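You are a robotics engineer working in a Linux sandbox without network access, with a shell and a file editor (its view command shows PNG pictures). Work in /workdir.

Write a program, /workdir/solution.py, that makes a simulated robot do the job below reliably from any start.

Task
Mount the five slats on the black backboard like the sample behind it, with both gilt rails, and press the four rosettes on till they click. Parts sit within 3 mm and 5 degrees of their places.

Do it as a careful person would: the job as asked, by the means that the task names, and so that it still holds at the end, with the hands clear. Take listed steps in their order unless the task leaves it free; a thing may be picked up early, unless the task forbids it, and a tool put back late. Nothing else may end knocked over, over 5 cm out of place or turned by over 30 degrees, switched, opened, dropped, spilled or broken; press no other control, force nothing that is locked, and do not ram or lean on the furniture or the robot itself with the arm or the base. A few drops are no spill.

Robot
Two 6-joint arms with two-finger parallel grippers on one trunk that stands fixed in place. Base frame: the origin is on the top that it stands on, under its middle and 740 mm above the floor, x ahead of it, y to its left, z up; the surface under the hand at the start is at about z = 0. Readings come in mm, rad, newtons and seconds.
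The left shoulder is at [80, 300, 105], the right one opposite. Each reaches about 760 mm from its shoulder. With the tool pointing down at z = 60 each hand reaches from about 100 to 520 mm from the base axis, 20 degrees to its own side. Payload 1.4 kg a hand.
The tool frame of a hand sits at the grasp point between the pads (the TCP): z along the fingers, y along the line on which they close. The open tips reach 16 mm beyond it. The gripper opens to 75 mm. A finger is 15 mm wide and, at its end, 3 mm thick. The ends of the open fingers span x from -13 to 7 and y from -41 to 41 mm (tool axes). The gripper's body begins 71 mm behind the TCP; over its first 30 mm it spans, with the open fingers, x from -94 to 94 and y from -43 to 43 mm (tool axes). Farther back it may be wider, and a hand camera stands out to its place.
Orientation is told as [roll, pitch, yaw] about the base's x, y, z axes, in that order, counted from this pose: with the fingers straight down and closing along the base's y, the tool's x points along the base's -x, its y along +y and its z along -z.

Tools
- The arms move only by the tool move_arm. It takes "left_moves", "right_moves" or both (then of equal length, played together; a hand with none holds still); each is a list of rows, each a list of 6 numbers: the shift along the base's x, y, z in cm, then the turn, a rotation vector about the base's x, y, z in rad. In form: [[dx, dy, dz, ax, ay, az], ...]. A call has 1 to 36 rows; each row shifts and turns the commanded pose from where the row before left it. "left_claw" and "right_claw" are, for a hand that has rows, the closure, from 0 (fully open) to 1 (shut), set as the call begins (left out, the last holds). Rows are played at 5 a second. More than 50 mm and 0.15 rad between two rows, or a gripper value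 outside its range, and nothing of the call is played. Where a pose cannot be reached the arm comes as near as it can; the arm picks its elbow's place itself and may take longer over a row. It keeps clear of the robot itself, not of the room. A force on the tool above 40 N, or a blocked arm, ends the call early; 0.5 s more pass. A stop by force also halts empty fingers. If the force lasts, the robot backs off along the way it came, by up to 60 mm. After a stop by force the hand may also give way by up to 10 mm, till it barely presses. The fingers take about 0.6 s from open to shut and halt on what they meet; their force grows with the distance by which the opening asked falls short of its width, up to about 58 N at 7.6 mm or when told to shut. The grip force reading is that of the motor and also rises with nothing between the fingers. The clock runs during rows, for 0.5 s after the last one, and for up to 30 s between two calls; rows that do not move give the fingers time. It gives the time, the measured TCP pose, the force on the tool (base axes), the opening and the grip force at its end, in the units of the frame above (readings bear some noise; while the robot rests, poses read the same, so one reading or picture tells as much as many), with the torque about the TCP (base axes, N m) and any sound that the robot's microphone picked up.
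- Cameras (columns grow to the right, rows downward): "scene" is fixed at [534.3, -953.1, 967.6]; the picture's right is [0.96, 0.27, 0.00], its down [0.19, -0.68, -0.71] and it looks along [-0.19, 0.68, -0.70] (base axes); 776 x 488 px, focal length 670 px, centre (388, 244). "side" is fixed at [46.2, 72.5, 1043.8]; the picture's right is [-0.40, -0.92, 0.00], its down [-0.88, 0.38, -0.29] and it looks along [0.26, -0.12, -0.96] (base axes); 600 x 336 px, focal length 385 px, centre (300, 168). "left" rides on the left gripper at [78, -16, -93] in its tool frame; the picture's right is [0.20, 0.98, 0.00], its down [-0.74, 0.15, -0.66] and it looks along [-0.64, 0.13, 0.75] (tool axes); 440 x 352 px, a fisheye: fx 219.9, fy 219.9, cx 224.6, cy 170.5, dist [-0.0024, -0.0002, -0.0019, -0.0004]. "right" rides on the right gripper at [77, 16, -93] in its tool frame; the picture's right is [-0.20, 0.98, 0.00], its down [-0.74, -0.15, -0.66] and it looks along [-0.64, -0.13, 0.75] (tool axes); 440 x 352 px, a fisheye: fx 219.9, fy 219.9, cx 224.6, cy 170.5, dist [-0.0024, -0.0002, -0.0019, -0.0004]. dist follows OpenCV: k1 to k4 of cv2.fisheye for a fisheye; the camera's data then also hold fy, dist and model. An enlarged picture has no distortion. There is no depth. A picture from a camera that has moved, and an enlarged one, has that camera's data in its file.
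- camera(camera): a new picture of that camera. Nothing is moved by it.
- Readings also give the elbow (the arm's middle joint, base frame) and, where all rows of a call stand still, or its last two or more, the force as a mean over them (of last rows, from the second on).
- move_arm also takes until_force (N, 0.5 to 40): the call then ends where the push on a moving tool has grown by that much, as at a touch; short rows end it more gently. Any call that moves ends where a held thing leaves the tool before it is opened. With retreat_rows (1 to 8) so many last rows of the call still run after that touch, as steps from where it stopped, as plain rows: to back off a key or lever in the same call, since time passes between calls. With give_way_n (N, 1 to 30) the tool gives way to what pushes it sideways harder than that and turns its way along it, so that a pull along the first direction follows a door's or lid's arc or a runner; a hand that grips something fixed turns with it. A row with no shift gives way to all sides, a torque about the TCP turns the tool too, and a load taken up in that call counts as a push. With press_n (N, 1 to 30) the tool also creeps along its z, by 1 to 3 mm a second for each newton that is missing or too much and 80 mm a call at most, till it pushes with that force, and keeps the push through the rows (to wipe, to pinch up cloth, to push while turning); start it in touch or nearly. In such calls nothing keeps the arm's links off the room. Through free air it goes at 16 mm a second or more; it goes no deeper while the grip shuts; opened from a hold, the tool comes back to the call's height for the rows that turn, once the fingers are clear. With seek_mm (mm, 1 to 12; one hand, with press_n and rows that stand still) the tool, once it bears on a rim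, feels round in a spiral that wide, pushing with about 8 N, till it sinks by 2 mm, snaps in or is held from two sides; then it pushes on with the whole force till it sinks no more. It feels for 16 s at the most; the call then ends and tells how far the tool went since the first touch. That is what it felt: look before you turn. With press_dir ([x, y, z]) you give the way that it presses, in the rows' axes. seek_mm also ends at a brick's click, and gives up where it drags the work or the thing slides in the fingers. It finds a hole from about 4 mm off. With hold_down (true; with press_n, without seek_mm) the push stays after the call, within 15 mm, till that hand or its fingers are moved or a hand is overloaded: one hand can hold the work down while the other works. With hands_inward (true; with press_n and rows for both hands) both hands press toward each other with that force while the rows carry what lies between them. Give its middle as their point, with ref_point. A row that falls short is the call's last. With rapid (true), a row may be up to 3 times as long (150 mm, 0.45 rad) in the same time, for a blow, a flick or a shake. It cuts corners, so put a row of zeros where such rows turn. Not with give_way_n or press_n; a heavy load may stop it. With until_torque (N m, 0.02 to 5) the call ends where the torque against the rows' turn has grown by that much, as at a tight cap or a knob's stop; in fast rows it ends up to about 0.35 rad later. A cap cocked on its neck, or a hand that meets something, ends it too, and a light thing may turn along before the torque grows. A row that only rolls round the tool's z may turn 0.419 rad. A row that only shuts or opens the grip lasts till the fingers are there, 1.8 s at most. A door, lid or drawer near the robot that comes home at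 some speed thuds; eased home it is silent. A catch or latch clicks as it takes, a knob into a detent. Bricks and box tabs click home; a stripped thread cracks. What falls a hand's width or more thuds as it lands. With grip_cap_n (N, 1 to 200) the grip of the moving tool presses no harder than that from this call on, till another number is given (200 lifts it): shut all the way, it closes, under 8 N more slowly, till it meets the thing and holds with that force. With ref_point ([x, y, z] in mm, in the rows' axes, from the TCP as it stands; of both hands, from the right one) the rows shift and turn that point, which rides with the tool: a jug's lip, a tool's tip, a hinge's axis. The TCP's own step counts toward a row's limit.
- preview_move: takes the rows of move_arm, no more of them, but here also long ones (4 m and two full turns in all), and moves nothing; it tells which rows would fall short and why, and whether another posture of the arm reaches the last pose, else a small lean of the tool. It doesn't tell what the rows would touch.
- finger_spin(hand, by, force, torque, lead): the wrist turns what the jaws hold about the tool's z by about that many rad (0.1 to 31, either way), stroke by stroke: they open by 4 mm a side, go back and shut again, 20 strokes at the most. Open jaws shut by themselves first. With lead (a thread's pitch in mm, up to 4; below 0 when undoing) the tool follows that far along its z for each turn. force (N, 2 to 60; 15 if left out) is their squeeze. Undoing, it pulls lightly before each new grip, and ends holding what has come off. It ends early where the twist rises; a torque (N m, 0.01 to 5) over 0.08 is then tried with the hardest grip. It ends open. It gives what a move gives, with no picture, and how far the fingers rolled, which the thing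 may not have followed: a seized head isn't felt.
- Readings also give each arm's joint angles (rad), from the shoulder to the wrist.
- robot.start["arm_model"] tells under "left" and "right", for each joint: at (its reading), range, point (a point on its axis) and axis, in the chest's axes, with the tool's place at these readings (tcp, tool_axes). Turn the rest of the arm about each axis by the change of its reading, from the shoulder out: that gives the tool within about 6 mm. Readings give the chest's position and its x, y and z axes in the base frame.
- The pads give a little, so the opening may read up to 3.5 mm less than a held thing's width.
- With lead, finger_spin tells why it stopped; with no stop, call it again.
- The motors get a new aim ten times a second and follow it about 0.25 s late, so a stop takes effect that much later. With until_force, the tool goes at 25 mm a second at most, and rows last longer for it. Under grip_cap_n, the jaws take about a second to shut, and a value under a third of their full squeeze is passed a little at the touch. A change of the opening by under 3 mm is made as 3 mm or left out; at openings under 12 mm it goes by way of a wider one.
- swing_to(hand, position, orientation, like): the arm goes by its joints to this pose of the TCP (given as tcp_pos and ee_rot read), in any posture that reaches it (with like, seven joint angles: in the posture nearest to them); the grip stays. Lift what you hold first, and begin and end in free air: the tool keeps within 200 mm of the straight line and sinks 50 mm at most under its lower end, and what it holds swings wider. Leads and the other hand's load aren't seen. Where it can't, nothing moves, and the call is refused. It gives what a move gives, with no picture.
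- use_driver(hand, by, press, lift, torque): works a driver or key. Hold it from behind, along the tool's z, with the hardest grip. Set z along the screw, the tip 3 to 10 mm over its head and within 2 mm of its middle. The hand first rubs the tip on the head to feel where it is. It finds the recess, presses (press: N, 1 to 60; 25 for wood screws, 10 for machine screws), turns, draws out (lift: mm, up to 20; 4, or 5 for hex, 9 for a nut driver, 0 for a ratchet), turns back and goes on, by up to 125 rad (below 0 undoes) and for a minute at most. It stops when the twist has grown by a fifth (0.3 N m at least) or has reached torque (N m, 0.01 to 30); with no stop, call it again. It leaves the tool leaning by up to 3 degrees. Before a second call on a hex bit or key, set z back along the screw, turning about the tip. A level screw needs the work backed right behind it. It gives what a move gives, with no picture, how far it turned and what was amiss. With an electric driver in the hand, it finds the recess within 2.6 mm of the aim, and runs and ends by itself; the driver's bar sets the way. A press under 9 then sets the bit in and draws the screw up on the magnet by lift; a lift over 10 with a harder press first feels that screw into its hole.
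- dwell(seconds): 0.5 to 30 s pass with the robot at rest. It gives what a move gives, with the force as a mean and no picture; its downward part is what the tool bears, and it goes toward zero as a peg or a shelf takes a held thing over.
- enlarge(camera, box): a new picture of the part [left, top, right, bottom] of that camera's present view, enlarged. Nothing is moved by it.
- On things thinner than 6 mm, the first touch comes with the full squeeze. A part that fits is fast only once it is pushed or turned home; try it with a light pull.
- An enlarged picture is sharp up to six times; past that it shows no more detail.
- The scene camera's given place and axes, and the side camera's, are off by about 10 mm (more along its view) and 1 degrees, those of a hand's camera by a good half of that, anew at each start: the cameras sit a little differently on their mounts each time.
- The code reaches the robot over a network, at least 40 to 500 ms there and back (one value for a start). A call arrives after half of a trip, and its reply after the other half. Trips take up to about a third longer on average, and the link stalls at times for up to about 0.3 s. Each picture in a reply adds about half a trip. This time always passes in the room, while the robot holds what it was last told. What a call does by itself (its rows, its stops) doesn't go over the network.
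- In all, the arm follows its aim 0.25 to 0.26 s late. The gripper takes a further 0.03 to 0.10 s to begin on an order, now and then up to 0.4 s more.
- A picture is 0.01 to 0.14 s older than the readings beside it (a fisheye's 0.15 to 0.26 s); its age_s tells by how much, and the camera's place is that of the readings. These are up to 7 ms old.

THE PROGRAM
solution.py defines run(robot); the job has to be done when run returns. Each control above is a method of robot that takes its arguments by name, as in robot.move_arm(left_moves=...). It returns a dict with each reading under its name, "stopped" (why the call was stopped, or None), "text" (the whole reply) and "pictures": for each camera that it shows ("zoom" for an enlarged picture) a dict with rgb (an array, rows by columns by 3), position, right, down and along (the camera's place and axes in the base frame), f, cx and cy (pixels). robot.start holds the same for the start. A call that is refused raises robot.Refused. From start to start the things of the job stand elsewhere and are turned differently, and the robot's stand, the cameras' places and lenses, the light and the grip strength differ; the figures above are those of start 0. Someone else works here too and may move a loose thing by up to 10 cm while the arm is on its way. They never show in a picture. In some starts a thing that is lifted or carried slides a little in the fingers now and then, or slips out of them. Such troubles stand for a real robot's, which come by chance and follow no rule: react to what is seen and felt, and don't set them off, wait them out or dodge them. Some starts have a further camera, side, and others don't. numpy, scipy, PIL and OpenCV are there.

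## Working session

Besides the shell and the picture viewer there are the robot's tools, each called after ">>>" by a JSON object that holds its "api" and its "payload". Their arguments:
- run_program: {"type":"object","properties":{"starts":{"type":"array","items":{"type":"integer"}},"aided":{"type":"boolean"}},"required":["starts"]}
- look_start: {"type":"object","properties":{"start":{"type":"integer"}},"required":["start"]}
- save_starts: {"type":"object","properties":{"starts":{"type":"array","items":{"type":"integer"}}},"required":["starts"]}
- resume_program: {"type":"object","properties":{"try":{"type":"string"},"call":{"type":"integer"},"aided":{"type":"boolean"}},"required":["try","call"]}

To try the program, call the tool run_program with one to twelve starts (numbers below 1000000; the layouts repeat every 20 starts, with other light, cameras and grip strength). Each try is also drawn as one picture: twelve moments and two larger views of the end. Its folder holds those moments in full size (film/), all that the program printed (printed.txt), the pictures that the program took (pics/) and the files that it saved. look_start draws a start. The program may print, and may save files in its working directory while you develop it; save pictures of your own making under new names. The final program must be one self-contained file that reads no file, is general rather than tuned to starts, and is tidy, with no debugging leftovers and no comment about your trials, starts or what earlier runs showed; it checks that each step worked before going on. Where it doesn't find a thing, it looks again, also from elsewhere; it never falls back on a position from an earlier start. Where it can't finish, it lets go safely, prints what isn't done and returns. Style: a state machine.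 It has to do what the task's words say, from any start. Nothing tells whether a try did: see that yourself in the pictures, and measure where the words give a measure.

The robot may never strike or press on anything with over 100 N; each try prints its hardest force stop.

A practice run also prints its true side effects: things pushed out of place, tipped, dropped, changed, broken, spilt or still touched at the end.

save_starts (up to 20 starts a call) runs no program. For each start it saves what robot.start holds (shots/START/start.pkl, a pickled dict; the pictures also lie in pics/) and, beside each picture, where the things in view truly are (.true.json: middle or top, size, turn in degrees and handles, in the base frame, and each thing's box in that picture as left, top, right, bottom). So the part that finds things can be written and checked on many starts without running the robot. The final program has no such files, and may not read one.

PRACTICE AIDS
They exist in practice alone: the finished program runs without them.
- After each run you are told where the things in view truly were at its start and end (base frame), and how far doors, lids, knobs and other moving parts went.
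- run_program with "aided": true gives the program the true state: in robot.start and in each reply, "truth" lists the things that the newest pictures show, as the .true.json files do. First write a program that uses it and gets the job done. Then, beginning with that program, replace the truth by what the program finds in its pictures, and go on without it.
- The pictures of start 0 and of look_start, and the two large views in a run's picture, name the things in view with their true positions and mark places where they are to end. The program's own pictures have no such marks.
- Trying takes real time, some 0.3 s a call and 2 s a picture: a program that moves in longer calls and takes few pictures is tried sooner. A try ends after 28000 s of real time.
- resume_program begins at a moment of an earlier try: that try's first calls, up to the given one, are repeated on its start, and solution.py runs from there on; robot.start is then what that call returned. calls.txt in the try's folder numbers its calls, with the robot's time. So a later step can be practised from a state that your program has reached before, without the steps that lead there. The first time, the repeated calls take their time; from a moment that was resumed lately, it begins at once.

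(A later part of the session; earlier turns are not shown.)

```bash
cd /workdir && cat src/d_arm.py src/f_planning.py
```

```text
# ----------------------------------------------------------------------------
# The arms
# ----------------------------------------------------------------------------

STILL = np.zeros(6)


class Linkage:
    """An arm's joints as the robot describes them, in the robot's base frame."""

    # Rough masses of the links (kg), and the last joint that carries each.
    masses = ((1.4, 1), (1.0, 2), (0.8, 3), (0.9, 5))

    def __init__(self, start, hand):
        model = start["arm_model"][hand]
        chest = pose(start["chest position"], np.array(start["chest axes"]).T)
        self.moving = [index for index, (low, high) in enumerate(model["range"]) if high > low]
        self.rest = np.array(model["at"])[self.moving]
        self.limits = np.array(model["range"])[self.moving].T
        self.points = apply(chest, model["point"])[self.moving]
        self.axes = unit(np.array(model["axis"])[self.moving] @ chest[:3, :3].T)
        self.rest_tool = chest @ pose(model["tcp"], Rotation.from_matrix(np.array(model["tool_axes"]).T).as_matrix())

    def chain(self, angles):
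        """The tool's pose, and each joint's point and axis."""
        frame, points, axes = np.eye(4), [], []
        for point, axis, turn in zip(self.points, self.axes, angles - self.rest):
            points.append(apply(frame, point))
            axes.append(frame[:3, :3] @ axis)
            turned = rotation(axis * turn)
            frame = frame @ pose(point - turned @ point, turned)
        return frame @ self.rest_tool, np.array(points), np.array(axes)

    def tool(self, angles):
        return self.chain(angles)[0]

    def load(self, angles):
        """The torque of the arm's own weight on each joint, in N m."""
        tool, points, axes = self.chain(angles)
        middles = [points[1:3].mean(axis=0), points[2:4].mean(axis=0), points[4], 0.6 * points[5] + 0.4 * tool[:3, 3]]
        torques, sideways = np.zeros(len(angles)), np.c_[axes[:, 1], -axes[:, 0]]
        for middle, (mass, last) in zip(middles, self.masses):
            torques[:last + 1] += 9.8e-3 * mass * ((middle - points)[:, :2] * sideways).sum(axis=1)[:last + 1]
        return torques

    def heading(self, place):
        """The direction from the shoulder to a place."""
        return np.arctan2(*(place - self.points[0])[1::-1])

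    def solve(self, goal, margin):
        """Joint angles for a tool pose that keep a margin to their limits, and by how much they miss it."""
        angles = self.rest.copy()
        angles[0] += self.axes[0, 2] * (self.heading(goal[:3, 3]) - self.heading(self.rest_tool[:3, 3]))
        for _ in range(25):
            tool, points, axes = self.chain(angles)
            miss = np.r_[goal[:3, 3] - tool[:3, 3], 200 * rotation_vector(goal[:3, :3] @ tool[:3, :3].T)]
            jacobian = np.c_[np.cross(axes, tool[:3, 3] - points), 200 * axes].T
            step = np.linalg.solve(jacobian.T @ jacobian + 50 * np.eye(len(angles)), jacobian.T @ miss)
            step *= min(1.0, 0.6 / (np.abs(step).max() + 1e-9))
            previous, angles = angles, np.clip(angles + step, self.limits[0] + margin, self.limits[1] - margin)
            if np.abs(angles - previous).max() < 1e-4:
                break
        return angles, norm(miss)


class Arm:
    """One arm with its gripper and camera, steered in the world frame."""

    # Doubt in the joints' zeros, their give under load, the base's pose and the hand's mounting.
    doubts = np.array([[0.04] * 6, [0.01] * 6, [30, 30, 3, 0.006, 0.006, 0.05], [1.5, 1.5, 1.5, 0.008, 0.008, 0.008]])
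    # A fading shake frees the joints from their friction and centres their play.
    shake = np.array([3.5, -2.8, 2.2, -1.7, 1.3, -0.9, 0.5, 0.0])
    foot = Solid(ring(63, 0, 12), ring(60, 165, 12))
    trunk = Solid(grid([-80, 20], [-50, 50], [0, 500]))

    def __init__(self, robot, hand):
        self.robot, self.hand = robot, hand
        self.side = 1 if hand == "left" else -1
        self.linkage = Linkage(robot.start, hand)
        self.reading = robot.start
        self.base = np.eye(4)
        self.errors = np.zeros(self.doubts.shape)
        self.sightings = []
        self.pictures = [Picture(robot.start["pictures"][hand])]
        roll, pitch, yaw = self.read("ee_rot")
        self.told_eye = inv(tool_pose(self.read("tcp_pos"), yaw, -pitch, roll)) @ self.pictures[0].told_pose
        self.eye = self.told_eye
        self.gains = np.ones(3)
        self.lens = Solid(apply(self.eye, grid([-11, 11], [-11, 11], [1, -21])), grid([-15], [-8, 8], [-112, -135]))
        self.held = None
        self.grip = None
        self.way_down = []
        self.clicked = False

    def read(self, name):
        return np.array(self.reading[f"{self.hand}_{name}"])

    @property
    def angles(self):
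        return self.read("joint angles")[self.linkage.moving]

    @property
    def opening(self):
        return float(self.read("width"))

    @property
    def tool(self):
        return self.tool_at(self.angles, self.errors)

    def tool_at(self, angles, errors):
        zeros, give, base, mounting = errors
        bent = angles + zeros + give * self.linkage.load(angles)
        return nudged(nudged(self.base, base) @ self.linkage.tool(bent), mounting)

    def solve(self, goal, margin=0.03):
        """The joint readings at which the tool truly stands at the goal, and by how much they miss it."""
        zeros, give, base, mounting = self.errors
        bent, miss = self.linkage.solve(inv(nudged(self.base, base)) @ goal @ inv(nudged(np.eye(4), mounting)), margin)
        angles = bent - zeros
        for _ in range(2):
            angles = bent - zeros - give * self.linkage.load(angles)
        return angles, miss

    def robot_solids(self):
        """The foot of this arm and the trunk, which the hands have to keep clear of."""
        foot = pose(self.linkage.points[0] * [1, 1, 0])
        base = nudged(self.base, self.errors[2])
        return [(self.foot, base @ foot), (self.trunk, base)]

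    def heading(self, frame):
        """The world direction from the shoulder to a pose."""
        return np.arctan2(*(frame[:3, 3] - apply(self.base, self.linkage.points[0]))[1::-1])

    def find_fingers(self):
        """Measures how the camera sits on the hand, from the open fingers in the pictures so far."""
        picture = self.pictures[0].with_colours(np.mean([each.smooth for each in self.pictures], axis=0))
        outline, told = Gripper.outline(Gripper.full_opening), inv(self.told_eye)
        shifts = grid(*[np.arange(-15, 15.1, 1.5)] * 3)
        pixels = picture.project(apply(told, outline.points + shifts[:, None]))
        across = 1.5 * edge_normals(picture, outline.moved(told))
        contrast = np.tanh((picture.colours(pixels + across) - picture.colours(pixels - across)) @ BRIGHT / 8)
        guess = told @ pose(shifts[contrast.mean(axis=1).argmax()])
        fit = fit_outline([picture], lambda _: outline, guess, [6, 6, 6, 0.008, 0.008, 0.008], (2, 1.5, 1, 0.7), told)
        self.eye = inv(fit.pose)

    def calibrate(self, camera):
        """Fits the arm's errors to the camera poses measured on the backboard, with this one added."""
        self.sightings.append((self.angles, camera))
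        self.find_fingers()

        def misses(scaled):
            errors = scaled.reshape(self.doubts.shape) * self.doubts
            twists = [twist_between(self.tool_at(angles, errors) @ self.eye, seen) / np.repeat([0.5, 0.003], 3)
                      for angles, seen in self.sightings]
            return np.concatenate(twists + [scaled])

        solution = least_squares(misses, (self.errors / self.doubts).ravel(), loss="soft_l1", f_scale=2.0, max_nfev=8)
        self.errors = solution.x.reshape(self.doubts.shape) * self.doubts

    def between(self, start, end, stride):
        """Poses on the straight way from start to end that turn the wrist the way it can."""
        first, last = (np.r_[frame[:3, 3], tool_angles(frame)] for frame in (start, end))
        for values, frame in ((first, start), (last, end)):
            values[3] = self.heading(frame) + wrapped(values[3] - self.heading(frame))
        count = int(max(norm((last - first)[:3]) / stride, norm((last - first)[3:]) / 0.1)) + 1
        return [tool_pose(values[:3], *values[3:]) for values in np.linspace(first, last, count + 1)[1:]]

    def play(self, rows, opening=None, **options):
        """Plays rows of base-frame steps (mm, rad), till their end or till a call is stopped."""
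        if opening is not None:
            options[f"{self.hand}_claw"] = float(np.clip(1 - opening / Gripper.full_opening, 0, 1))
        rows = np.array(rows, float) * [0.1, 0.1, 0.1, 1, 1, 1]
        for first in range(0, len(rows), 36):
            self.reading = self.robot.move_arm(**{f"{self.hand}_moves": rows[first:first + 36].tolist()}, **options)
            for sound in re.findall(r"snap|click|pop", " ".join(re.findall(r"heard:.*", self.reading["text"]))):
                self.clicked = sound != "pop"
            if self.reading["stopped"]:
                break

    def rows_to(self, goals, stride):
        here, told, rows = self.tool, self.linkage.tool(self.angles), []
        for goal in goals:
            for step in self.between(here, goal, stride):
                previous, told = told, self.linkage.tool(self.solve(step)[0])
                row = np.r_[told[:3, 3] - previous[:3, 3], rotation_vector(told @ inv(previous))]
                count = int(max(norm(row[:3]) / 45, norm(row[3:]) / 0.14)) + 1
                rows += [row / count] * count
            here = goal
        return rows

    def shaking(self):
        way = np.array([1.0, self.side, 0.8, 0.002, 0.002, 0.005 * self.side])
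        return [STILL] + [row for step in np.diff(self.shake, prepend=0.0) for row in (step * way, STILL)]

    def move(self, *goals, stride=30.0, settle=False, opening=None):
        """Moves the tool through the goals; gives whether it got near the last one."""
        self.way_down = []
        self.play(self.rows_to(goals, stride) + (self.shaking() if settle else []) + [STILL] * 2, opening)
        return not self.reading["stopped"] and norm((self.tool - goals[-1])[:3, 3]) < 20.0

    def descend(self, *goals, stride):
        """Moves the tool down through the goals; gives whether nothing held it up."""
        rows = self.rows_to(goals, stride)
        self.way_down += rows
        self.play(rows + self.shaking() + [STILL] * 2)
        short = self.tool[2, 3] - goals[-1][2, 3]
        return short < (4.5 if self.read("ft_force")[2] > 4.0 else 8.0)

    def back_up(self):
        """Takes the last descent back, and with it the push on whatever held the tool up."""
        rows, self.way_down = [-row for row in self.way_down[::-1]], []
        self.play(rows + [STILL] * 2)

    def feel_in(self, force):
        """Lowers the tool, feels round for the hole if it lands on a rim, and pushes with the force."""
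        self.play([STILL] * 5, press_n=force, press_dir=[0, 0, -1], seek_mm=4)

    def press_home(self):
        """Presses down, harder and harder, till a click is heard."""
        for force in (20, 30):
            if not self.clicked:
                self.feel_in(force)
        if not self.clicked:
            self.play([np.r_[-1.5 * UP, 0, 0, 0]] * 36, until_force=36)

    def set_opening(self, opening):
        self.play([STILL] * 3, opening)

    def photograph(self):
        return Picture(self.robot.camera(camera=self.hand)["pictures"][self.hand], self.gains)

    def enlarge(self, box):
        reply = self.robot.enlarge(camera=self.hand, box=[int(edge) for edge in box])
        return Picture(reply["pictures"]["zoom"], self.gains)

    def balance_white(self):
        """Takes the camera's colour cast out, by the backboard and the gripper in the picture's middle."""
        middle = self.photograph().smooth[110:335, 130:320].reshape(-1, 3) + 1
        self.gains *= WARM_GREY / np.median(middle / middle[:, 1:2], axis=0)


# ----------------------------------------------------------------------------
# Planning: which arm takes a part how, and where it puts it
# ----------------------------------------------------------------------------

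LIFT_HEIGHT = 48.0
TRAVEL_HEIGHT = 88.0
CLEAR_OF_SAMPLE = 105.0
FARTHEST_ACROSS = 270.0
FINGER_ROOM = 5.5


@dataclass
class Transfer:
    """One arm's carrying a part to a target, which lies on a seat or is a stop on the way."""

    arm: Arm
    grasp: Grasp
    source: np.ndarray
    target: np.ndarray
    seat: np.ndarray
    cost: float


def backed_off(tool, height):
    """A pose so much higher: straight up at first, then back along the fingers."""
    return nudged(raised(tool, min(height, 10.0)), [0, 0, max(height - 10.0, 0.0) / tool[2, 2], 0, 0, 0])


def way_out(tool, scene):
    """The poses that lead from a working pose up into free air, away from the sample."""
    rise = max(LIFT_HEIGHT - tool[2, 3], 0.0)
    lifted = backed_off(tool, rise)
    x, y, z = lifted[:3, 3]
    free = [min(x, scene.sample[0, 3] - CLEAR_OF_SAMPLE), y, max(z, TRAVEL_HEIGHT)]
    return [raised(tool, min(rise, 10.0)), lifted, pose(free, tool[:3, :3])]


class Planner:
    """Plans the next transfer of one part in the scene as it stands."""

    def __init__(self, arms, scene, part):
        self.arms, self.scene, self.part = arms, scene, part
        self.solids = (Backboard.solids() + scene.sample_solids() + scene.part_solids(without=(part,))
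                       + [solid for arm in arms for solid in arm.robot_solids()])
        self.backs = [inv(frame) for _, frame in self.solids]
        self.skins = [apply(frame, solid.skin()) for solid, frame in self.solids]
        self.tops = np.array([skin[:, 2].max() for skin in self.skins])
        opening = part.shape.width + 2 * FINGER_ROOM
        self.tips = Gripper.fingers(opening, 0, 3)
        self.hand = Gripper.fingers(opening, 2) + [Gripper.body, Gripper.wrist]
        self.known_costs = {}
        self.start = levelled(part.pose)

    def clearance(self, bodies, frame, floor):
        """How near the bodies at the frame come to the things that stand higher than the floor."""
        corners = apply(frame, np.vstack([body.corners for body in bodies]))
        low, high, back = corners.min(axis=0) - 15, corners.max(axis=0) + 15, inv(frame)
        nearest = 15.0 if floor else min(15.0, corners[:, 2].min())
        for index in np.flatnonzero(self.tops > max(floor, low[2])):
            nearest = min(nearest, self.solids[index][0].distance(apply(self.backs[index], corners)).min())
            skin = self.skins[index]
            close = apply(back, skin[((skin > low) & (skin < high)).all(axis=1)])
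            nearest = min([nearest] + [body.distance(close).min() for body in bodies if len(close)])
        return nearest

    def working_cost(self, arm, tool, floor):
        """How awkward it is for the arm to work at a tool pose; infinite if it can't."""
        key = (arm.hand, tool.round(2).tobytes())
        if key not in self.known_costs:
            self.known_costs[key] = np.inf
            angles, miss = arm.solve(tool, margin=0.08)
            above, lifted, free = way_out(tool, self.scene)
            if miss < 1.0 and arm.side * tool[1, 3] > -FARTHEST_ACROSS and max(arm.solve(step)[1] for step in (lifted, free)) < 4.0:
                slack = np.minimum(angles - arm.linkage.limits[0], arm.linkage.limits[1] - angles)
                hand = self.hand + [arm.lens, Gripper.motor(angles[5])]
                room = min(min(self.clearance(self.tips, step, floor + 4), self.clearance(hand, step, 0) / 2)
                           for step in [tool, above, lifted] + arm.between(lifted, free, 25.0))
                if room > -3.0:
                    self.known_costs[key] = 25 * np.maximum(0.4 - slack, 0).sum() + max(7.0 - room, 0) ** 2 / 3
        return self.known_costs[key]

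    def taking_cost(self, arm, grasp, source):
        """How awkward it is to take the part from a pose; the sample should not hide it from the camera."""
        tool = source @ grasp.pose
        eye, corners = (backed_off(tool, 30.0) @ arm.eye)[:3, 3], apply(source, self.part.shape.solid.corners)
        hidden = [solid.hides(apply(inv(frame), eye), apply(inv(frame), corners), -3.0)
                  for solid, frame in self.scene.sample_solids()]
        return grasp.cost + self.working_cost(arm, tool, source[2, 3]) + 20 * np.any(hidden, axis=0).mean()

    def best_transfer(self, source, targets, on_seat):
        """The least awkward transfer from a pose to one of the targets, or None."""
        shape, best, limit = self.part.shape, None, np.inf
        for grasp, arm in itertools.product(sorted(shape.grasps, key=lambda each: each.cost), self.arms):
            if grasp.cost >= limit or (on_seat and grasp.cost > 2.0 and shape.pressed):
                break
            taking = self.taking_cost(arm, grasp, source)
            taking += 5.0 * self.part.failed_grasps[grasp] * (source is self.start)
            for target, turn in itertools.product(targets, shape.turns) if taking < limit else ():
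                turned = target @ flat_pose(0, 0, 0, turn)
                tool = turned @ grasp.pose
                yaw = tool_angles(tool)[0]
                facing = abs(wrapped(yaw - arm.heading(tool))) / 10
                # A red rosette can't be told from a red slat, so the camera should look past it outward.
                facing += 10 * max(-np.sin(yaw) * np.sign(target[1, 3]), 0) * (on_seat and shape.pressed)
                cost = taking + facing + self.working_cost(arm, tool, target[2, 3])
                if cost < limit:
                    best, limit = Transfer(arm, grasp, source, turned, target if on_seat else None, cost), cost
        return best

    def stops(self):
        """Free places where the part can be laid down to be taken anew, by either arm."""
        body = [self.part.shape.solid]
        return [stop for stop in self.part.shape.stops if self.clearance(body, stop, stop[2, 3] + 4) > 3.0]

    def next_transfer(self):
        """The first transfer of the cheapest route to a seat, or None if there is no route."""
        seats = self.scene.free_seats(self.part)
        routes, best, limit = [(0.0, None, self.start)], None, np.inf
        for _ in range(3):
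            for cost, first, place in routes:
                last = self.best_transfer(place, seats, on_seat=True)
                if last and cost + last.cost < limit:
                    best, limit = first or last, cost + last.cost
            onward = []
            for stop in self.stops():
                legs = [(cost + 6.0 + leg.cost, first or leg, stop) for cost, first, place in routes
                        if cost + 6.0 < limit and place is not stop and (leg := self.best_transfer(place, [stop], False))]
                onward += [min(legs, key=lambda route: route[0])] if legs else []
            routes = onward
        return best
```

```bash
cd /workdir && cat src/e_seeing.py
```

```text
# ----------------------------------------------------------------------------
# What is known of the scene, and looking at it
# ----------------------------------------------------------------------------

TABLE_DOUBT = 6.5


def levelled(frame):
    """A measured pose, put flat on the table if that is where it lies."""
    lies = abs(frame[2, 3]) < TABLE_DOUBT and tilt_of(frame) < 0.05
    return flat_pose(*frame[:2, 3], 0.0, yaw_of(frame)) if lies else frame


@dataclass(eq=False)
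class Part:
    """A part of the job: the seats it may take, where it was last seen, and the seat it is on."""

    shape: object
    seats: list
    pose: np.ndarray = None
    seat: np.ndarray = None
    clicked: bool = False
    tries: int = 0
    failed_grasps: Counter = field(default_factory=Counter)
    false_places: list = field(default_factory=list)


class Scene:
    def __init__(self):
        self.parts = []
        self.sample = Sample.behind_board
        self.sample_parts = ([(Rail(), seat) for seat in Backboard.rail_seats()]
                             + [(Rosette(), seat) for seat in Backboard.rosette_seats()])

    def sample_solids(self):
        return ([(solid, self.sample) for solid in (Sample.stand, Sample.panel, Sample.prop, Sample.wall)]
                + [(shape.solid, self.sample @ Sample.board @ seat) for shape, seat in self.sample_parts])

    def part_solids(self, without=()):
        return [(part.shape.solid, part.pose) for part in self.parts if part.pose is not None and part not in without]

    def mounted(self):
        return [part for part in self.parts if part.seat is not None]

    def free_seats(self, part):
        taken = [other.seat for other in self.mounted() if other is not part]
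        return [seat for seat in part.seats if not any(np.allclose(seat, other) for other in taken)]


class View:
    """What a hand's camera sees from where its arm stands."""

    def __init__(self, arm, scene):
        self.arm, self.scene = arm, scene
        self.pictures = [arm.photograph()]
        self.tool = arm.tool
        opening = max(arm.opening, arm.held.shape.width - 1 if arm.held else 0)
        self.hand = Gripper.fingers(opening) + [Gripper.body]

    @property
    def camera(self):
        return self.tool @ self.arm.eye

    def aim(self, goal):
        """The goal as the arm has to be told it, given where this view puts the tool."""
        return self.arm.tool @ inv(self.tool) @ goal

    def zoom(self, points, border=10):
        """Adds an enlarged picture of the given world points."""
        picture = self.pictures[0]
        pixels = picture.project(apply(inv(self.camera), points))
        low, high = pixels.min(axis=0) - border, pixels.max(axis=0) + border
        side = np.clip((high - low).max(), 76, 230)
        corner = np.clip((low + high - side) / 2, 0, picture.size - side)
        self.pictures.append(self.arm.enlarge(np.r_[corner, corner + side]))

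    def unhidden(self, points, camera, solids, with_held=True):
        """Which world points neither the hand nor the given solids hide from the camera."""
        tool = camera @ inv(self.arm.eye)
        blockers = [(solid, tool, 1.5) for solid in self.hand]
        blockers += [(solid, raised(frame, -1.5), 1.0) for solid, frame in solids]
        if self.arm.held and with_held:
            blockers.append((self.arm.held.shape.solid, tool @ self.arm.grip, 2.0))
        shown = np.ones(len(points), bool)
        for solid, frame, margin in blockers:
            back = inv(frame)
            shown &= ~solid.hides(apply(back, camera[:3, 3]), apply(back, points), margin)
        return shown

    def shown(self, points, camera, part=None):
        solids = self.scene.part_solids(without=(part, self.arm.held)) + self.scene.sample_solids()
        return self.unhidden(points, camera, solids, part is not self.arm.held)

    def edges(self, shape, frame, camera, part=None):
        """The visible outline, in the world, of a shape that stands at the frame."""
        outline = shape.outline(apply(inv(frame), camera[:3, 3])).moved(frame)
        return outline.only(self.shown(outline.points, camera, part))

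    def fit(self, edges_from, guess, spread, slack):
        """Fits a body's world pose; edges_from(camera) gives its outline when it stands at the guess."""
        fit = fit_outline(self.pictures, lambda seen: edges_from(guess @ inv(seen)).moved(inv(guess)),
                          inv(self.camera) @ guess, spread, slack)
        return Fit(self.camera @ fit.pose, fit.support, fit.count)

    def paint_at(self, part, points):
        """How well the colours at world points match the part's paint, from -1 to 1; 0 where they are hidden."""
        picture = self.pictures[0]
        pixels = picture.project(apply(inv(self.camera), points))
        match = 2 * paint_share(picture.colours(pixels[None]), part.shape.patches[0].paint)[0] - 1
        return match * (picture.shows(pixels) & self.shown(points, self.camera, part))

    def has_paint(self, part, frame):
        """Whether the colours where the part would stand are its own."""
        patch = part.shape.patches[0]
        spots = grid(np.linspace(patch.start, patch.end, 24), np.linspace(-0.5, 0.5, 9) * patch.width, [10.0])
        match = self.paint_at(part, apply(frame, spots[patch.distance(spots) < -3]))
        return np.count_nonzero(match) > 8 and match[match != 0].mean() > -0.4

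    def starts(self, part, guess):
        """Poses near the guess from which to fit: a round part turned, a long one shifted along to its paint."""
        if part.shape.pressed:
            return [guess @ flat_pose(0, 0, 0, turn) for turn in np.radians([0, 10, -10])]
        patch, shifts = part.shape.patches[0], np.arange(-110, 111, 2)
        along = np.arange(patch.start + shifts[0], patch.end + shifts[-1], 2)
        match = self.paint_at(part, apply(guess, grid(along, range(-10, 11, 4), [part.shape.paint_height])))
        scores = np.convolve(match.reshape(len(along), -1).max(axis=1), np.ones(len(along) - len(shifts) + 1), "valid")
        shift = shifts[(scores - np.abs(shifts) / 50).argmax()]
        return [guess] + [guess @ pose([shift, 0, 0])] * int(abs(shift) > 3)

    def measure(self, part, guess, *searches):
        """The part's world pose, or None if it isn't there. The searches are tried in turn till one
        is clear; each gives the doubt in the guess, and how far from it edges are looked for."""
        best, bar = None, part.shape.least_support
        for spread, reach in searches:
            slack = [step for step in (14.0, 10.0, 7.0, 4.5, 3.0, 2.0, 1.2, 0.7) if step <= reach]
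            for start in self.starts(part, guess):
                fit = self.fit(lambda camera: self.edges(part.shape, start, camera, part), start, spread, slack)
                clear = fit.support > bar and fit.count > 25 and fit.pose[2, 3] > -TABLE_DOUBT
                if clear and self.has_paint(part, fit.pose):
                    best, bar = fit.pose, fit.support
            if bar > 0.8:
                break
            # A wider search has to do markedly better than a narrower one.
            bar += 0.08 * (best is not None)
        return best

    def register(self, doubt=3.0, slack=(4.0, 2.5, 1.5, 0.8)):
        """Corrects the tool's pose by the backboard and what is mounted on it; gives the fit."""
        def landmarks(camera):
            return Outline.joined([self.edges(Backboard, np.eye(4), camera)]
                                  + [self.edges(part.shape, part.pose, camera, part)
                                     for part in self.scene.mounted() if part is not self.arm.held])

        fit = self.fit(landmarks, np.eye(4), doubt * np.array([1, 1, 1, 0.003, 0.003, 0.003]), slack)
        if fit.support > 0.5 and fit.count > 40:
            self.tool = inv(fit.pose) @ self.tool
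            return True
        return False

    def stud_spots(self):
        """The pixels of small warm spots on a grey ground."""
        colours = self.pictures[0].smooth
        spots = cv2.morphologyEx((colours @ WARM).astype(np.float32), cv2.MORPH_TOPHAT, np.ones((17, 17))) > 13
        warmth = (colours[..., 0] - colours[..., 2]) / (colours[..., 0] + colours[..., 2] + 10)
        grey = cv2.blur((np.abs(warmth) < 0.11).astype(np.float32), (21, 21))
        _, _, stats, middles = cv2.connectedComponentsWithStats(spots.astype(np.uint8))
        area = stats[:, cv2.CC_STAT_AREA]
        return middles[(area > 5) & (area < 500) & (grey[tuple(middles.astype(int).T[::-1])] > 0.4)]

    def find_backboard(self, reach):
        """Corrects the tool's pose by the pattern of pins, which is looked for within reach."""
        picture, camera, spots = self.pictures[0], self.camera, self.stud_spots()
        rays = picture.rays(spots) @ camera[:3, :3].T
        spots, rays = spots[rays[:, 2] < -0.3], rays[rays[:, 2] < -0.3]
        places = camera[:3, 3] + rays * (Backboard.studs[0, 2] - camera[2, 3]) / rays[:, 2:]

        def gaps(board):
            return picture.project(apply(inv(camera) @ board, Backboard.studs))[:, None] - spots

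        def agreement(board, tolerance=3.5):
            return np.exp(-(norm(gaps(board), axis=2).min(axis=1) / tolerance) ** 2).sum()

        def merit(board):
            """Pins that are there count for a placing of the board, pins that should show against it."""
            pins = apply(board, Backboard.studs[:len(Backboard.pins)])
            due = picture.shows(picture.project(apply(inv(camera), pins))) & self.unhidden(pins, camera, [])
            return 2 * agreement(board) - due.sum()

        def refined(board):
            twist, doubt = np.zeros(6), np.array([15, 15, 10, 0.06, 0.06, 0.1])
            for gate in (14, 9, 5):
                apart = norm(gaps(nudged(board, twist)), axis=2)
                near = np.flatnonzero(apart.min(axis=1) < gate)
                pairs = near, apart[near].argmin(axis=1)
                twist = least_squares(lambda x: np.r_[gaps(nudged(board, x))[pairs].ravel(), x / doubt],
                                      twist, loss="soft_l1", max_nfev=10).x
            return nudged(board, twist)

        guesses = [pose(place) @ flat_pose(0, 0, 0, yaw) @ pose(-pin) for place in places
                   for pin in Backboard.studs[:len(Backboard.pins)] for yaw in (-0.08, 0.0, 0.08)]
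        guesses = [board for board in guesses if norm(board[:3, 3]) < reach]
        if not guesses:
            return False
        guesses.sort(key=lambda board: -agreement(board, 10))
        board = max(map(refined, guesses[:12]), key=agreement)
        neighbours = [refined(board @ pose([0, step, 0])) for step in (54, -54) if reach > 54]
        board, *others = sorted([board] + neighbours, key=merit, reverse=True)
        if agreement(board) < 4.5 or (others and merit(board) < max(merit(others[0]) + 1.5, 5.0)):
            return False
        self.tool = inv(board) @ self.tool
        return self.register(doubt=10.0)

    def read_sample(self):
        """Finds the sample and gives its slats' colours from left to right, or None."""
        picture, colours = self.pictures[0], list(Slat.lengths)
        robes = np.array([apply(Sample.board @ seat, grid([-25, -15, 15, 25], [-13, 0, 13], [THICKNESS]))
                          for seat in Backboard.slat_seats()])

        def reading(stand):
            seen = picture.colours(picture.project(apply(inv(self.camera) @ stand, robes)))
            shares = np.array([paint_share(seen, colour).mean(axis=1) for colour in colours]).T
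            columns, order = linear_sum_assignment(-shares)
            return shares[columns, order], [colours[index] for index in order]

        stands = [pose(shift) @ Sample.behind_board for shift in grid(range(-60, 61, 10), range(-90, 91, 6), [0])]
        stand = max(stands, key=lambda each: reading(each)[0].sum() - norm(each - Sample.behind_board) / 200)
        shares, order = reading(stand)
        if shares.min() < 0.25:
            return None
        slats = [(Slat(colour), seat) for colour, seat in zip(order, Backboard.slat_seats())]

        def outline(camera):
            pieces = [(shape, stand @ Sample.board @ seat) for shape, seat in slats + self.scene.sample_parts]
            outlines = []
            for shape, frame in pieces[:7]:
                edges = shape.outline(apply(inv(frame), camera[:3, 3])).moved(frame)
                others = [(other.solid, place) for other, place in pieces if other is not shape]
                outlines.append(edges.only(self.unhidden(edges.points, camera, others)))
            return Outline.joined(outlines)

        fit = self.fit(outline, stand, [20, 20, 2, 0.005, 0.005, 0.05], (12.0, 8.0, 5.0, 3.0, 2.0))
        self.scene.sample = flat_pose(*fit.pose[:2, 3], 0, yaw_of(fit.pose))
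        return order


class TableMap:
    """The table seen from above, pieced together from the sharpest views of each spot."""

    step = 3.0

    def __init__(self, scene):
        xs, ys = np.arange(-270, 430, self.step), np.arange(-570, 571, self.step)
        self.scene = scene
        self.points = grid(xs, ys, [THICKNESS]).reshape(len(xs), len(ys), 3)
        self.colours = np.zeros(self.points.shape, np.float32)
        self.slopes = np.zeros(self.points.shape)
        self.sharpness = np.zeros(self.points.shape[:2])
        self.points[self.covered(Backboard.slab, np.eye(4), 0.0), 2] += Backboard.face
        for part in scene.mounted():
            self.points[self.covered(part.shape.solid, part.pose, 7.0), 2] = part.pose[2, 3] + 2 * THICKNESS

    def covered(self, solid, frame, margin):
        """The spots in which a flat body shows, given the slant at which each spot was seen."""
        near = norm(self.points - frame[:3, 3], axis=2) < np.abs(solid.corners).max() * 1.5 + 60
        levels = frame[2, 3] + np.array([0.0, 7.0, 14.0])[:, None, None]
        spots = self.points[near] + self.slopes[near] * (levels - self.points[near][:, 2:])
        spots = apply(inv(frame), spots.reshape(-1, 3)) * [1, 1, 0] + 4 * UP
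        near[near] = (solid.distance(spots).reshape(3, -1) < margin).any(axis=0)
        return near

    def add(self, view):
        picture, camera = view.pictures[0], view.camera
        seen = apply(inv(camera), self.points)
        pixels = picture.project(seen)
        sharpness = camera[2, 3] / norm(seen, axis=2) ** 3
        better = picture.shows(pixels) & (sharpness > np.maximum(self.sharpness, 2e-6))
        sample = [(solid, raised(frame, 3.0)) for solid, frame in self.scene.sample_solids()]
        better[better] = view.unhidden(self.points[better], camera, sample)
        self.colours[better] = picture.colours(pixels)[better]
        self.sharpness[better] = sharpness[better]
        sights = self.points[better] - camera[:3, 3]
        self.slopes[better] = sights * [1, 1, 0] / sights[:, 2:]

    def find(self, part):
        """Where the map looks most like the part, away from the other parts, and how alike (1 at best)."""
        shape, trust = part.shape, np.ones(self.sharpness.shape)
        for other in self.scene.parts:
            if other is not part and other.pose is not None:
                trust[self.covered(other.shape.solid, other.pose, 3.0)] = 0.0
        trust *= 0.7 ** np.maximum(sum(self.covered(shape.solid, place, 3.0) for place in part.false_places) - 1, 0)
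        shares = [paint_share(self.colours, patch.paint) * trust for patch in shape.patches]
        reach = int((np.abs(shape.solid.corners).max() + 14) / self.step)
        offsets = grid(*[np.arange(-reach, reach + 1) * self.step] * 2, [0]).reshape(2 * reach + 1, -1, 3)
        found, best = None, 0.25
        for yaw in shape.yaws:
            score = 0.0
            for patch, share in zip(shape.patches, shares):
                distance = patch.distance(offsets @ rotation(yaw * UP))
                inside, around = distance < -1.5, (distance > 4) & (distance < 12)
                stencil = patch.weight * (inside / inside.sum() - 1.3 * around / around.sum())
                score = score + cv2.filter2D(share, -1, stencil.astype(np.float32), borderType=cv2.BORDER_CONSTANT)
            spot = np.unravel_index(score.argmax(), score.shape)
            if score[spot] > best:
                place = self.points[spot] + self.slopes[spot] * (shape.paint_height - THICKNESS)
                found, best = flat_pose(*place - THICKNESS * UP, yaw), score[spot]
        return found, best
```

```bash
cd /workdir && cat src/g_job.py; cat dev/hooks.py
```

```text
# ----------------------------------------------------------------------------
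# The job, as a state machine
# ----------------------------------------------------------------------------

class State(Enum):
    SURVEY = auto()
    CHOOSE = auto()
    SEARCH = auto()
    APPROACH = auto()
    GRASP = auto()
    CARRY = auto()
    ALIGN = auto()
    LOWER = auto()
    PRESS = auto()
    RELEASE = auto()
    INSPECT = auto()
    FINISH = auto()
    DONE = auto()


# Tool poses for the left arm, mirrored for the right: x, y, z, yaw and lean (degrees).
# The first two are in the robot's base frame, since the world frame is not yet known then.
BOARD_SEARCH = [(250, 20, 110, 0, 5), (280, -30, 100, 0, 5), (280, 100, 110, 0, 5), (200, 60, 110, 0, 5)]
BESIDE_BOARD = (300, 300, 110, 0, 5)
CALIBRATION = [(0, 90, 110, 0, 5), (30, 30, 90, 30, 10), (0, 50, 100, -15, 28), (10, 20, 90, -50, 10),
               (0, 30, 105, -95, 12), (45, 60, 88, -118, 0), (55, 90, 90, -50, 0)]
SAMPLE_VIEWS = [(70, 50, 190, 0, 45), (20, 80, 200, -10, 45)]
TABLE_VIEWS = [(-95, 310, 105, 0, 0), (20, 290, 110, 0, 5), (130, 300, 110, 0, 5), (215, 300, 100, 0, 10)]
BOARD_VIEWS = [(0, 70, 110, 0, 5), (120, 110, 100, -10, 5), (-110, 60, 110, -40, 5)]
PARKING = (0, 410, 105, 10, 5)

# Searches for a part: the doubt along and about its axes, and how far its edges are looked for.
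JUST_SEEN = ((4, 4, 2, 0.006, 0.006, 0.05), 4.5)
LYING = ((15, 15, 2, 0.006, 0.006, 0.2), 10.0)
TUMBLED = ((15, 15, 10, 0.2, 0.1, 0.2), 14.0)
SLID = ((12, 6, 8, 0.12, 0.2, 0.15), 14.0)

HOVER = 5.0
MOST_TRIES = 14
MOST_LOWERINGS = 6


def station(arm, x, y, z, yaw, lean):
    return tool_pose([x, arm.side * y, z], arm.side * np.radians(yaw), np.radians(lean))


def hole_misses(shape, frame, target):
    """How far the holes lie from their places at the most: sideways, and too high."""
    misses = apply(frame, shape.holes) - apply(target, shape.holes)
    return norm(misses[:, :2], axis=1).max(), misses[:, 2].max()


def likeliest_offset(failures, facing):
    """Where a part most likely goes onto its pins, given the offsets at which it came down on them.
    The camera is least sure of its place in the direction in which the hand faces."""
    offsets = grid(*[np.arange(-3, 3.1, 0.25)] * 2, [0])
    odds = np.exp(-norm(offsets @ rotation(facing * UP) / [1.3, 0.85, 1], axis=1) ** 2 / 2)
    for failure in failures:
        odds *= 1.02 - np.exp(-(norm((offsets - failure)[:, :2], axis=1) / 1.4) ** 4)
    return offsets[odds.argmax()]


def without_spin(shape, frame, like):
    """A round part's pose without the turn that only tells where its ribs stand."""
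    return frame @ flat_pose(0, 0, 0, yaw_of(inv(frame) @ like)) if shape.pressed else frame


class Job:
    def __init__(self, robot):
        self.robot = robot
        self.arms = [Arm(robot, "left"), Arm(robot, "right")]
        self.parked = set(self.arms)
        self.scene = Scene()
        self.unchecked = []
        self.part = None
        self.transfer = None
        self.landing = None
        self.failed_offsets = []

    @property
    def arm(self):
        return self.transfer.arm

    def run(self):
        state = State.SURVEY
        while state is not State.DONE:
            try:
                state = getattr(self, state.name.lower())()
            except self.robot.Refused as refusal:
                print(f"The robot refused a call: {refusal}")
                state = State.DONE if state is State.FINISH else State.FINISH

    # Moving and looking

    def travel(self, arm, goal, **options):
        """Takes the tool through free air to the goal, with the other arm out of the way."""
        for other in self.arms:
            if other is not arm:
                self.park(other)
        self.parked.discard(arm)
        return self.rise(arm) and arm.move(*way_out(goal, self.scene)[::-1], goal, **options)

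    def rise(self, arm):
        """Takes the tool up into free air; gives whether it got there."""
        for _ in range(3):
            if arm.tool[2, 3] > TRAVEL_HEIGHT - 8 and arm.tool[0, 3] < self.scene.sample[0, 3] - CLEAR_OF_SAMPLE + 8:
                return True
            arm.move(*way_out(arm.tool, self.scene))
        return arm.tool[2, 3] > TRAVEL_HEIGHT - 20

    def park(self, arm):
        if arm not in self.parked and self.rise(arm) and arm.move(station(arm, *PARKING)):
            self.parked.add(arm)

    def view_from(self, arm, place):
        self.travel(arm, station(arm, *place), opening=Gripper.full_opening)
        return View(arm, self.scene)

    def close_look(self, view, guess, *searches):
        """Measures the current part in a view, with enlarged pictures where they help."""
        for points in self.part.shape.details:
            view.zoom(apply(guess, points))
        return view.measure(self.part, guess, *searches)

    def note_place(self, part, found):
        """Notes where a part was measured, and whether that is home on a seat."""
        shape, seats = part.shape, self.scene.free_seats(part) if part.clicked or not part.shape.pressed else []
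        part.pose, part.seat = without_spin(shape, found, part.pose), None
        for seat, turn in itertools.product(seats, shape.turns):
            aside, above = hole_misses(shape, found, seat @ flat_pose(0, 0, 0, turn))
            if aside < 5.0 and abs(above) < 4.0:
                part.pose, part.seat = flat_pose(*seat[:3, 3], yaw_of(found)), seat

    # Getting to know the arms and the scene

    def calibrate(self, arm):
        """Finds the backboard with the arm's camera and calibrates the arm on it."""
        for place in BOARD_SEARCH:
            arm.move(station(arm, *place), settle=True, opening=Gripper.full_opening)
            arm.balance_white()
            view = View(arm, self.scene)
            if view.find_backboard(reach=500.0):
                break
        else:
            arm.move(station(arm, *BESIDE_BOARD))
            return False
        drift = view.tool @ inv(arm.tool)
        turn = flat_pose(0, 0, 0, yaw_of(drift))
        arm.base = pose((view.tool[:3, 3] - apply(turn, arm.tool[:3, 3])) * [1, 1, 0]) @ turn
        arm.calibrate(view.camera)
        for place in CALIBRATION:
            arm.move(station(arm, *place), settle=True)
            view = View(arm, self.scene)
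            arm.pictures.append(view.pictures[0])
            if view.find_backboard(reach=30.0):
                arm.calibrate(view.camera)
        self.parked.discard(arm)
        return len(arm.sightings) >= 4

    def survey(self):
        table, order = TableMap(self.scene), None
        for arm in self.arms:
            arm.set_opening(Gripper.full_opening)
        for arm in self.arms:
            if not self.calibrate(arm):
                print(f"The {arm.hand} hand's camera could not find the backboard.")
                return State.FINISH
            for place in SAMPLE_VIEWS:
                order = order or self.view_from(arm, place).read_sample()
            for place in TABLE_VIEWS[::-1]:
                table.add(self.view_from(arm, place))
            self.park(arm)
        if order is None:
            print("The sample could not be read.")
            return State.FINISH
        slats = [Part(Slat(colour), [seat]) for colour, seat in zip(order, Backboard.slat_seats())]
        # The outer slats come first: they may have to change hands on the bare board.
        self.scene.parts = (sorted(slats, key=lambda slat: -abs(slat.seats[0][1, 3]))
                            + [Part(Rail(), Backboard.rail_seats()) for _ in range(2)]
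                            + [Part(Rosette(), Backboard.rosette_seats()) for _ in range(4)])
        for part in self.scene.parts:
            part.pose, _ = table.find(part)
        return State.CHOOSE

    # Fetching a part

    def choose(self):
        """Picks the next part, layer by layer, and plans its transfer."""
        waiting = [part for part in self.scene.parts if part.seat is None]
        layer = [part for part in waiting if type(part.shape) is type(waiting[0].shape)]
        if self.unchecked and not any(type(part.shape) is type(self.unchecked[0].shape) for part in layer):
            return State.INSPECT
        hopeful = [part for part in layer if part.tries < MOST_TRIES]
        if not hopeful:
            return State.FINISH
        # A part that gives trouble waits till its fellows are out of the way.
        self.part = min(hopeful, key=lambda part: part.tries // 5)
        self.part.tries += 1
        self.transfer = self.part.pose is not None and Planner(self.arms, self.scene, self.part).next_transfer()
        return State.APPROACH if self.transfer else State.SEARCH

    def search(self):
        """Looks for the part anew, first near where it was last known to be."""
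        part, table = self.part, TableMap(self.scene)
        near = np.zeros(3) if part.pose is None else part.pose[:3, 3]
        part.pose = None
        places = sorted(itertools.product(self.arms, TABLE_VIEWS + BOARD_VIEWS),
                        key=lambda each: norm(station(each[0], *each[1])[:3, 3] + [40, 0, 0] - near))
        at_hand = [View(arm, self.scene) for arm in self.arms if arm not in self.parked]
        for view in itertools.chain(at_hand, itertools.starmap(self.view_from, places)):
            table.add(view)
            found, likeness = table.find(part)
            if likeness > 0.6:
                break
        part.pose = found
        return State.CHOOSE

    def approach(self):
        """Measures the part from just above it, and checks that the planned grasp still fits."""
        part, arm, grasp = self.part, self.arm, self.transfer.grasp
        if not self.travel(arm, backed_off(part.pose @ grasp.pose, 30.0), opening=part.shape.width + 2 * FINGER_ROOM):
            part.failed_grasps[grasp] += 1
            return State.CHOOSE
        view = View(arm, self.scene)
        if Backboard.slab.distance(part.pose[None, :3, 3])[0] < 30.0:
            view.register()
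        found = self.close_look(view, part.pose, LYING, TUMBLED)
        if found is None:
            part.false_places.append(part.pose)
            return State.SEARCH
        self.note_place(part, found)
        moved, _ = hole_misses(part.shape, part.pose, self.transfer.source)
        cost = Planner(self.arms, self.scene, part).taking_cost(arm, grasp, levelled(part.pose))
        return State.GRASP if part.seat is None and moved < 15.0 and cost < self.transfer.cost + 5.0 else State.CHOOSE

    def grasp(self):
        part, arm, grasp = self.part, self.arm, self.transfer.grasp.pose
        goals = [raised(part.pose @ grasp, 10.0), part.pose @ grasp]
        for _ in range(3):
            if not arm.descend(*goals, stride=8.0):
                return self.grasp_failed()
            found = self.close_look(View(arm, self.scene), part.pose, JUST_SEEN, LYING)
            if found is None:
                return self.grasp_failed()
            part.pose = without_spin(part.shape, found, part.pose)
            goals = [part.pose @ grasp]
            if (np.abs(goals[0] - arm.tool)[:3, 3] < [1.8, 1.8, 2.5]).all():
                break
        arm.grip = inv(arm.tool) @ part.pose
        arm.grip[1, 3] = 0.0
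        arm.set_opening(0.0)
        if not self.holds_part():
            arm.set_opening(part.shape.width + 2 * FINGER_ROOM)
            return self.grasp_failed()
        arm.held, part.clicked, self.failed_offsets = part, False, []
        self.transfer.source = part.pose
        return State.CARRY

    def grasp_failed(self):
        self.arm.back_up()
        self.part.failed_grasps[self.transfer.grasp] += 1
        return State.CHOOSE

    def holds_part(self):
        return -5.0 < self.arm.opening - self.part.shape.width < 3.0

    # Mounting it

    def look_at_held_part(self):
        """A view from the carrying hand, and whether the part could be measured in the fingers."""
        arm, view = self.arm, View(self.arm, self.scene)
        guess = view.tool @ arm.grip
        found = self.close_look(view, guess, (self.part.shape.doubt_in_fingers, 4.5), SLID)
        if found is not None:
            arm.grip = inv(view.tool) @ without_spin(self.part.shape, found, guess)
        view.register()
        return view, found is not None

    def part_lost(self):
        arm = self.arm
        self.part.pose, arm.held = arm.tool @ arm.grip, None
        return State.SEARCH

    def take_back(self):
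        """Gives the transfer up: the part is laid down where it was taken from."""
        self.part.failed_grasps[self.transfer.grasp] += 1
        self.transfer = replace(self.transfer, target=self.transfer.source, seat=None)
        return State.CARRY

    def carry(self):
        arm, transfer = self.arm, self.transfer
        tool = transfer.target @ inv(arm.grip)
        above = backed_off(tool, 30.0) if transfer.seat is None else raised(tool, TRAVEL_HEIGHT - tool[2, 3])
        arrived = any(self.holds_part() and self.travel(arm, above, settle=True) for _ in range(2))
        if not self.holds_part():
            return self.part_lost()
        return State.ALIGN if arrived or transfer.target is transfer.source else self.take_back()

    def align(self):
        """Steers the part, as it sits in the fingers, to just above its target."""
        arm, shape, transfer = self.arm, self.part.shape, self.transfer
        target = pose(likeliest_offset(self.failed_offsets, tool_angles(arm.tool)[0])) @ transfer.target
        hover = raised(target, HOVER + (shape.plunge if transfer.seat is not None else 6.0))
        for tolerance in (0.8, 0.8, 1.0, 1.3, 1.6, 2.0):
            view, seen = self.look_at_held_part()
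            if not seen and transfer.seat is not None:
                return self.take_back()
            self.landing = view.aim(target @ inv(arm.grip))
            aside, above = hole_misses(shape, view.tool @ arm.grip, hover)
            if aside < tolerance * (1 if transfer.seat is not None else 3) and abs(above) < 3.0:
                break
            arm.move(view.aim(hover @ inv(arm.grip)), stride=15.0, settle=True)
            if not self.holds_part():
                return self.part_lost()
        return State.LOWER

    def lower(self):
        """Lowers the part, and checks that it has gone onto its pins."""
        arm, shape, transfer = self.arm, self.part.shape, self.transfer
        arm.clicked = False
        if transfer.seat is not None and shape.pressed:
            arm.feel_in(12)
            down = arm.clicked
        else:
            down = arm.descend(raised(self.landing, -1.0), stride=3.0) and transfer.seat is None
        if not self.holds_part():
            arm.back_up()
            return self.part_lost()
        if down or transfer.target is transfer.source:
            return State.RELEASE
        if transfer.seat is None:
            arm.back_up()
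            return self.take_back()
        view, _ = self.look_at_held_part()
        found = view.tool @ arm.grip
        aside, above = hole_misses(shape, found, transfer.target)
        if aside < 4.0 and above < 0.6 * shape.plunge:
            return State.PRESS if shape.pressed else State.RELEASE
        arm.back_up()
        self.failed_offsets.append((found - transfer.target)[:3, 3])
        return State.CARRY if len(self.failed_offsets) < MOST_LOWERINGS else self.take_back()

    def press(self):
        self.arm.press_home()
        return State.RELEASE

    def let_go(self):
        arm = self.arm
        arm.set_opening(self.part.shape.width + 8.0)
        arm.held = None
        way = [raised(arm.tool, 10.0), backed_off(arm.tool, 28.0)]
        arm.move(*way, stride=10.0)

    def release(self):
        """Lets the part go, and checks from above how it has come to rest."""
        part = self.part
        self.let_go()
        part.pose, part.clicked = self.transfer.target, self.arm.clicked
        view = View(self.arm, self.scene)
        view.register()
        found = self.close_look(view, part.pose, JUST_SEEN, LYING, TUMBLED)
        if found is None:
            return State.SEARCH
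        self.note_place(part, found)
        if part.seat is not None:
            self.unchecked.append(part)
        return State.CHOOSE

    # Ending

    def inspect(self):
        """Checks a finished layer once more; a part that has left its seat is fetched anew."""
        for arm, place in itertools.product(self.arms, BOARD_VIEWS[:2]):
            if self.unchecked:
                view = self.view_from(arm, place)
                view.register()
                self.unchecked = [part for part in self.unchecked if not self.still_home(view, part)]
        for part in self.unchecked:
            part.seat = None
        self.unchecked = []
        return State.CHOOSE

    def still_home(self, view, part):
        found = view.measure(part, part.pose, JUST_SEEN)
        return found is not None and np.abs(hole_misses(part.shape, found, part.pose)).max() < 3.0

    def finish(self):
        if self.transfer and self.arm.held:
            self.travel(self.arm, backed_off(self.transfer.source @ inv(self.arm.grip), 30.0))
            self.arm.descend(self.transfer.source @ inv(self.arm.grip), stride=5.0)
            self.let_go()
        for arm in self.arms:
            self.park(arm)
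        if not self.scene.parts:
            print("Not done: nothing is mounted.")
        for part in self.scene.parts:
            if part.seat is None:
                print(f"Not done: a {part.shape.name} is not mounted.")
        return State.DONE


def run(robot):
    Job(robot).run()


# ---- development hooks (not part of the final program) ----
import sys as _sys, pickle as _pk, os as _os, time as _time, traceback as _tb
np.set_printoptions(precision=2, suppress=True, linewidth=220)
_F = open('trace.txt', 'w'); _os.makedirs('ov', exist_ok=True)
class _Log:
    def __init__(s, robot):
        s.r = robot; s.start = robot.start; s.items = [('start', {}, robot.start)]; s.Refused = robot.Refused; s.t = 0
    def __getattr__(s, n):
        def f(**k):
            r = getattr(s.r, n)(**k); s.items.append((n, k, r)); s.t = r.get('time_s', s.t)
            if n == 'move_arm':
                odd = [l for l in r['text'].split('\n') if not any(l.startswith(p) for p in ('time_s', 'left_', 'right_', 'chest', 'head pan', 'left joints allow', 'right joints allow'))]
                h = 'left' if 'left_moves' in k else 'right'
                _say('   mv', h[0], len(k[h + '_moves']), {a: b for a, b in k.items() if 'moves' not in a}, r[h + '_tcp_pos'], 'w', r[h + '_width'], 'F', r.get(h + '_mean force'), r['stopped'] or '', ' | '.join(odd))
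            return r
        return f
_R = [None]
def _say(*a):
    print(f'[{len(_R[0].items) - 1} {_R[0].t:.0f}s]', *a, file=_F); _F.flush()
def _p(M): return None if M is None else np.r_[M[:3, 3], np.degrees(Rotation.from_matrix(M[:3, :3]).as_euler('xyz'))]
def _draw(p, o):
    sc = 2 if p.fisheye is not None else 1.6
    im = cv2.resize(np.clip(p.rgb * 1.2, 0, 255).astype('u1'), None, fx=sc, fy=sc, interpolation=cv2.INTER_CUBIC)
    for u in p.project(o.points):
        if np.abs(u).max() < 3000: cv2.circle(im, tuple(np.round(((u + .5) * sc - .5) * 8).astype(int)), 7, (0, 255, 255), -1, cv2.LINE_AA, 3)
    return im
_fo = fit_outline; _n = [0]; _sup = []
def fit_outline(pictures, outline_for, *a, **k):
    f = _fo(pictures, outline_for, *a, **k); o = outline_for(f.pose).moved(f.pose); _n[0] += 1
    if len(o.points): cv2.imwrite(f'ov/{len(_R[0].items) - 1:03d}_{_n[0]:03d}.jpg', np.hstack([_draw(p, o)[:704] for p in pictures])[..., ::-1])
    _sup.append(int(100 * f.support)); _say('      fit', _n[0], round(f.support, 2), f.count); return f
def _wrap(cls, name, after):
    g = getattr(cls, name)
    def f(self, *a, **k):
        pre = getattr(self, 'tool', None) if cls is View else None
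        n = len(_sup); r = g(self, *a, **k); self._k = len(_sup) - n; after(self, r, pre, *a); return r
    setattr(cls, name, f)
_wrap(View, 'measure', lambda s, r, pre, part, guess, *a: _say('    measure', part.shape.name, _p(r), 'd', None if r is None else _p(inv(guess) @ r), 'sup', _sup[len(_sup) - s._k:]))
_wrap(View, 'register', lambda s, r, pre, *a: _say('    register', r, _sup[-1], s.tool[:3, 3] - pre[:3, 3], np.degrees(rotation_vector(s.tool @ inv(pre)))))
_wrap(View, 'find_backboard', lambda s, r, pre, *a: _say('    board', r, s.tool[:3, 3] - pre[:3, 3], np.degrees(rotation_vector(s.tool @ inv(pre)))))
_wrap(View, 'read_sample', lambda s, r, pre: _say('    sample', r, _p(s.scene.sample)))
_wrap(Arm, 'calibrate', lambda s, r, pre, *a: _say('    calib', np.std([twist_between(s.tool_at(q, s.errors) @ s.eye, c) * [1, 1, 1, 57, 57, 57] for q, c in s.sightings], axis=0), 'eye', s.eye[:3, 3] - s.told_eye[:3, 3], 'mount', s.errors[3, :3], 'base', _p(nudged(s.base, s.errors[2]))))
_wrap(TableMap, 'find', lambda s, r, pre, part: (_say('    find', part.shape.name, _p(r[0]), f'likeness={100*r[1]:.0f}'), cv2.imwrite(f'ov/{len(_R[0].items) - 1:03d}_map.png', s.colours[::-1, ::-1, ::-1].astype('u1'))))
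_wrap(Job, 'note_place', lambda s, r, pre, part, f: _say('    note', part.shape.name, 'SEATED' if part.seat is not None else 'loose'))
_wrap(Planner, 'next_transfer', lambda s, r, pre: _say('    plan', s.part.shape.name, r and (r.arm.hand, 'pick', (s.part.pose @ r.grasp.pose)[:3, 3], np.degrees(tool_angles(s.part.pose @ r.grasp.pose)), 'to', _p(r.target), np.degrees(tool_angles(r.target @ r.grasp.pose)), r.seat is not None, round(float(r.cost), 1))))
_hm = hole_misses
def hole_misses(*a):
    r = _hm(*a)
    if _sys._getframe(1).f_code.co_name in ('align', 'lower', 'still_home'): _say('    misses', (apply(a[1], a[0].holes) - apply(a[2], a[0].holes)).ravel())
    return r
for _s in State:
    if _s is not State.DONE:
        def _mk(name, g):
            def f(self):
                t = _time.process_time(); _say(name.upper(), self.part.shape.name if self.part else '')
                keep = [(a, a.robot) for a in self.arms]
                if name in _SAVE:
                    for a, _ in keep: a.robot = None
                    _pk.dump(_dump(self), open(f'job_{len(_R[0].items) - 1:03d}_{name}.pkl', 'wb'))
                    for a, r in keep: a.robot = r
                r = g(self)
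                if _STOP(self, name, r): return State.DONE
                return r
            return f
        setattr(Job, _s.name.lower(), _mk(_s.name.lower(), getattr(Job, _s.name.lower())))
def _dump(job):
    return dict(arms=[{k: v for k, v in vars(a).items() if k in ('base', 'errors', 'eye', 'told_eye', 'sightings', 'gains')} for a in job.arms], sample=job.scene.sample,
                parts=[(p.shape.name, p.seats, p.pose, p.seat) for p in job.scene.parts], start={k: v for k, v in _START[0].items() if k != 'pictures'})
_SAVE = ('choose',); _START = [None]
def _STOP(job, name, nxt): return False
def run(robot):
    R = _R[0] = _Log(robot); _START[0] = robot.start
    try:
        if _RESUME:
            d = _pk.load(open(_RESUME, 'rb')); _START[0] = d['start']
            pics = _pk.load(open(_os.path.dirname(_RESUME) + '/start.pkl', 'rb'))
            R.start = pics; job = Job(R); job.parked = set()
            for a, v in zip(job.arms, d['arms']): vars(a).update(v); a.set_opening(a.opening); a.reading = R.items[-1][2]
            job.scene.sample = d['sample']
            job.scene.parts = [Part(Slat(n.split()[0]) if 'slat' in n else Rail() if 'rail' in n else Rosette(), *rest) for n, *rest in d['parts']]
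            for p in job.scene.parts: p.clicked = p.shape.pressed and p.seat is not None
            _pk.dump(pics, open('start.pkl', 'wb'))
            state = State.CHOOSE
            while state is not State.DONE: state = getattr(job, state.name.lower())()
        else:
            _pk.dump(dict(robot.start), open('start.pkl', 'wb')); Job(R).run()
    except Exception:
        _say(_tb.format_exc()); print(_tb.format_exc())
    finally:
        _pk.dump(R.items, open('log.pkl', 'wb'))
_RESUME = None
```

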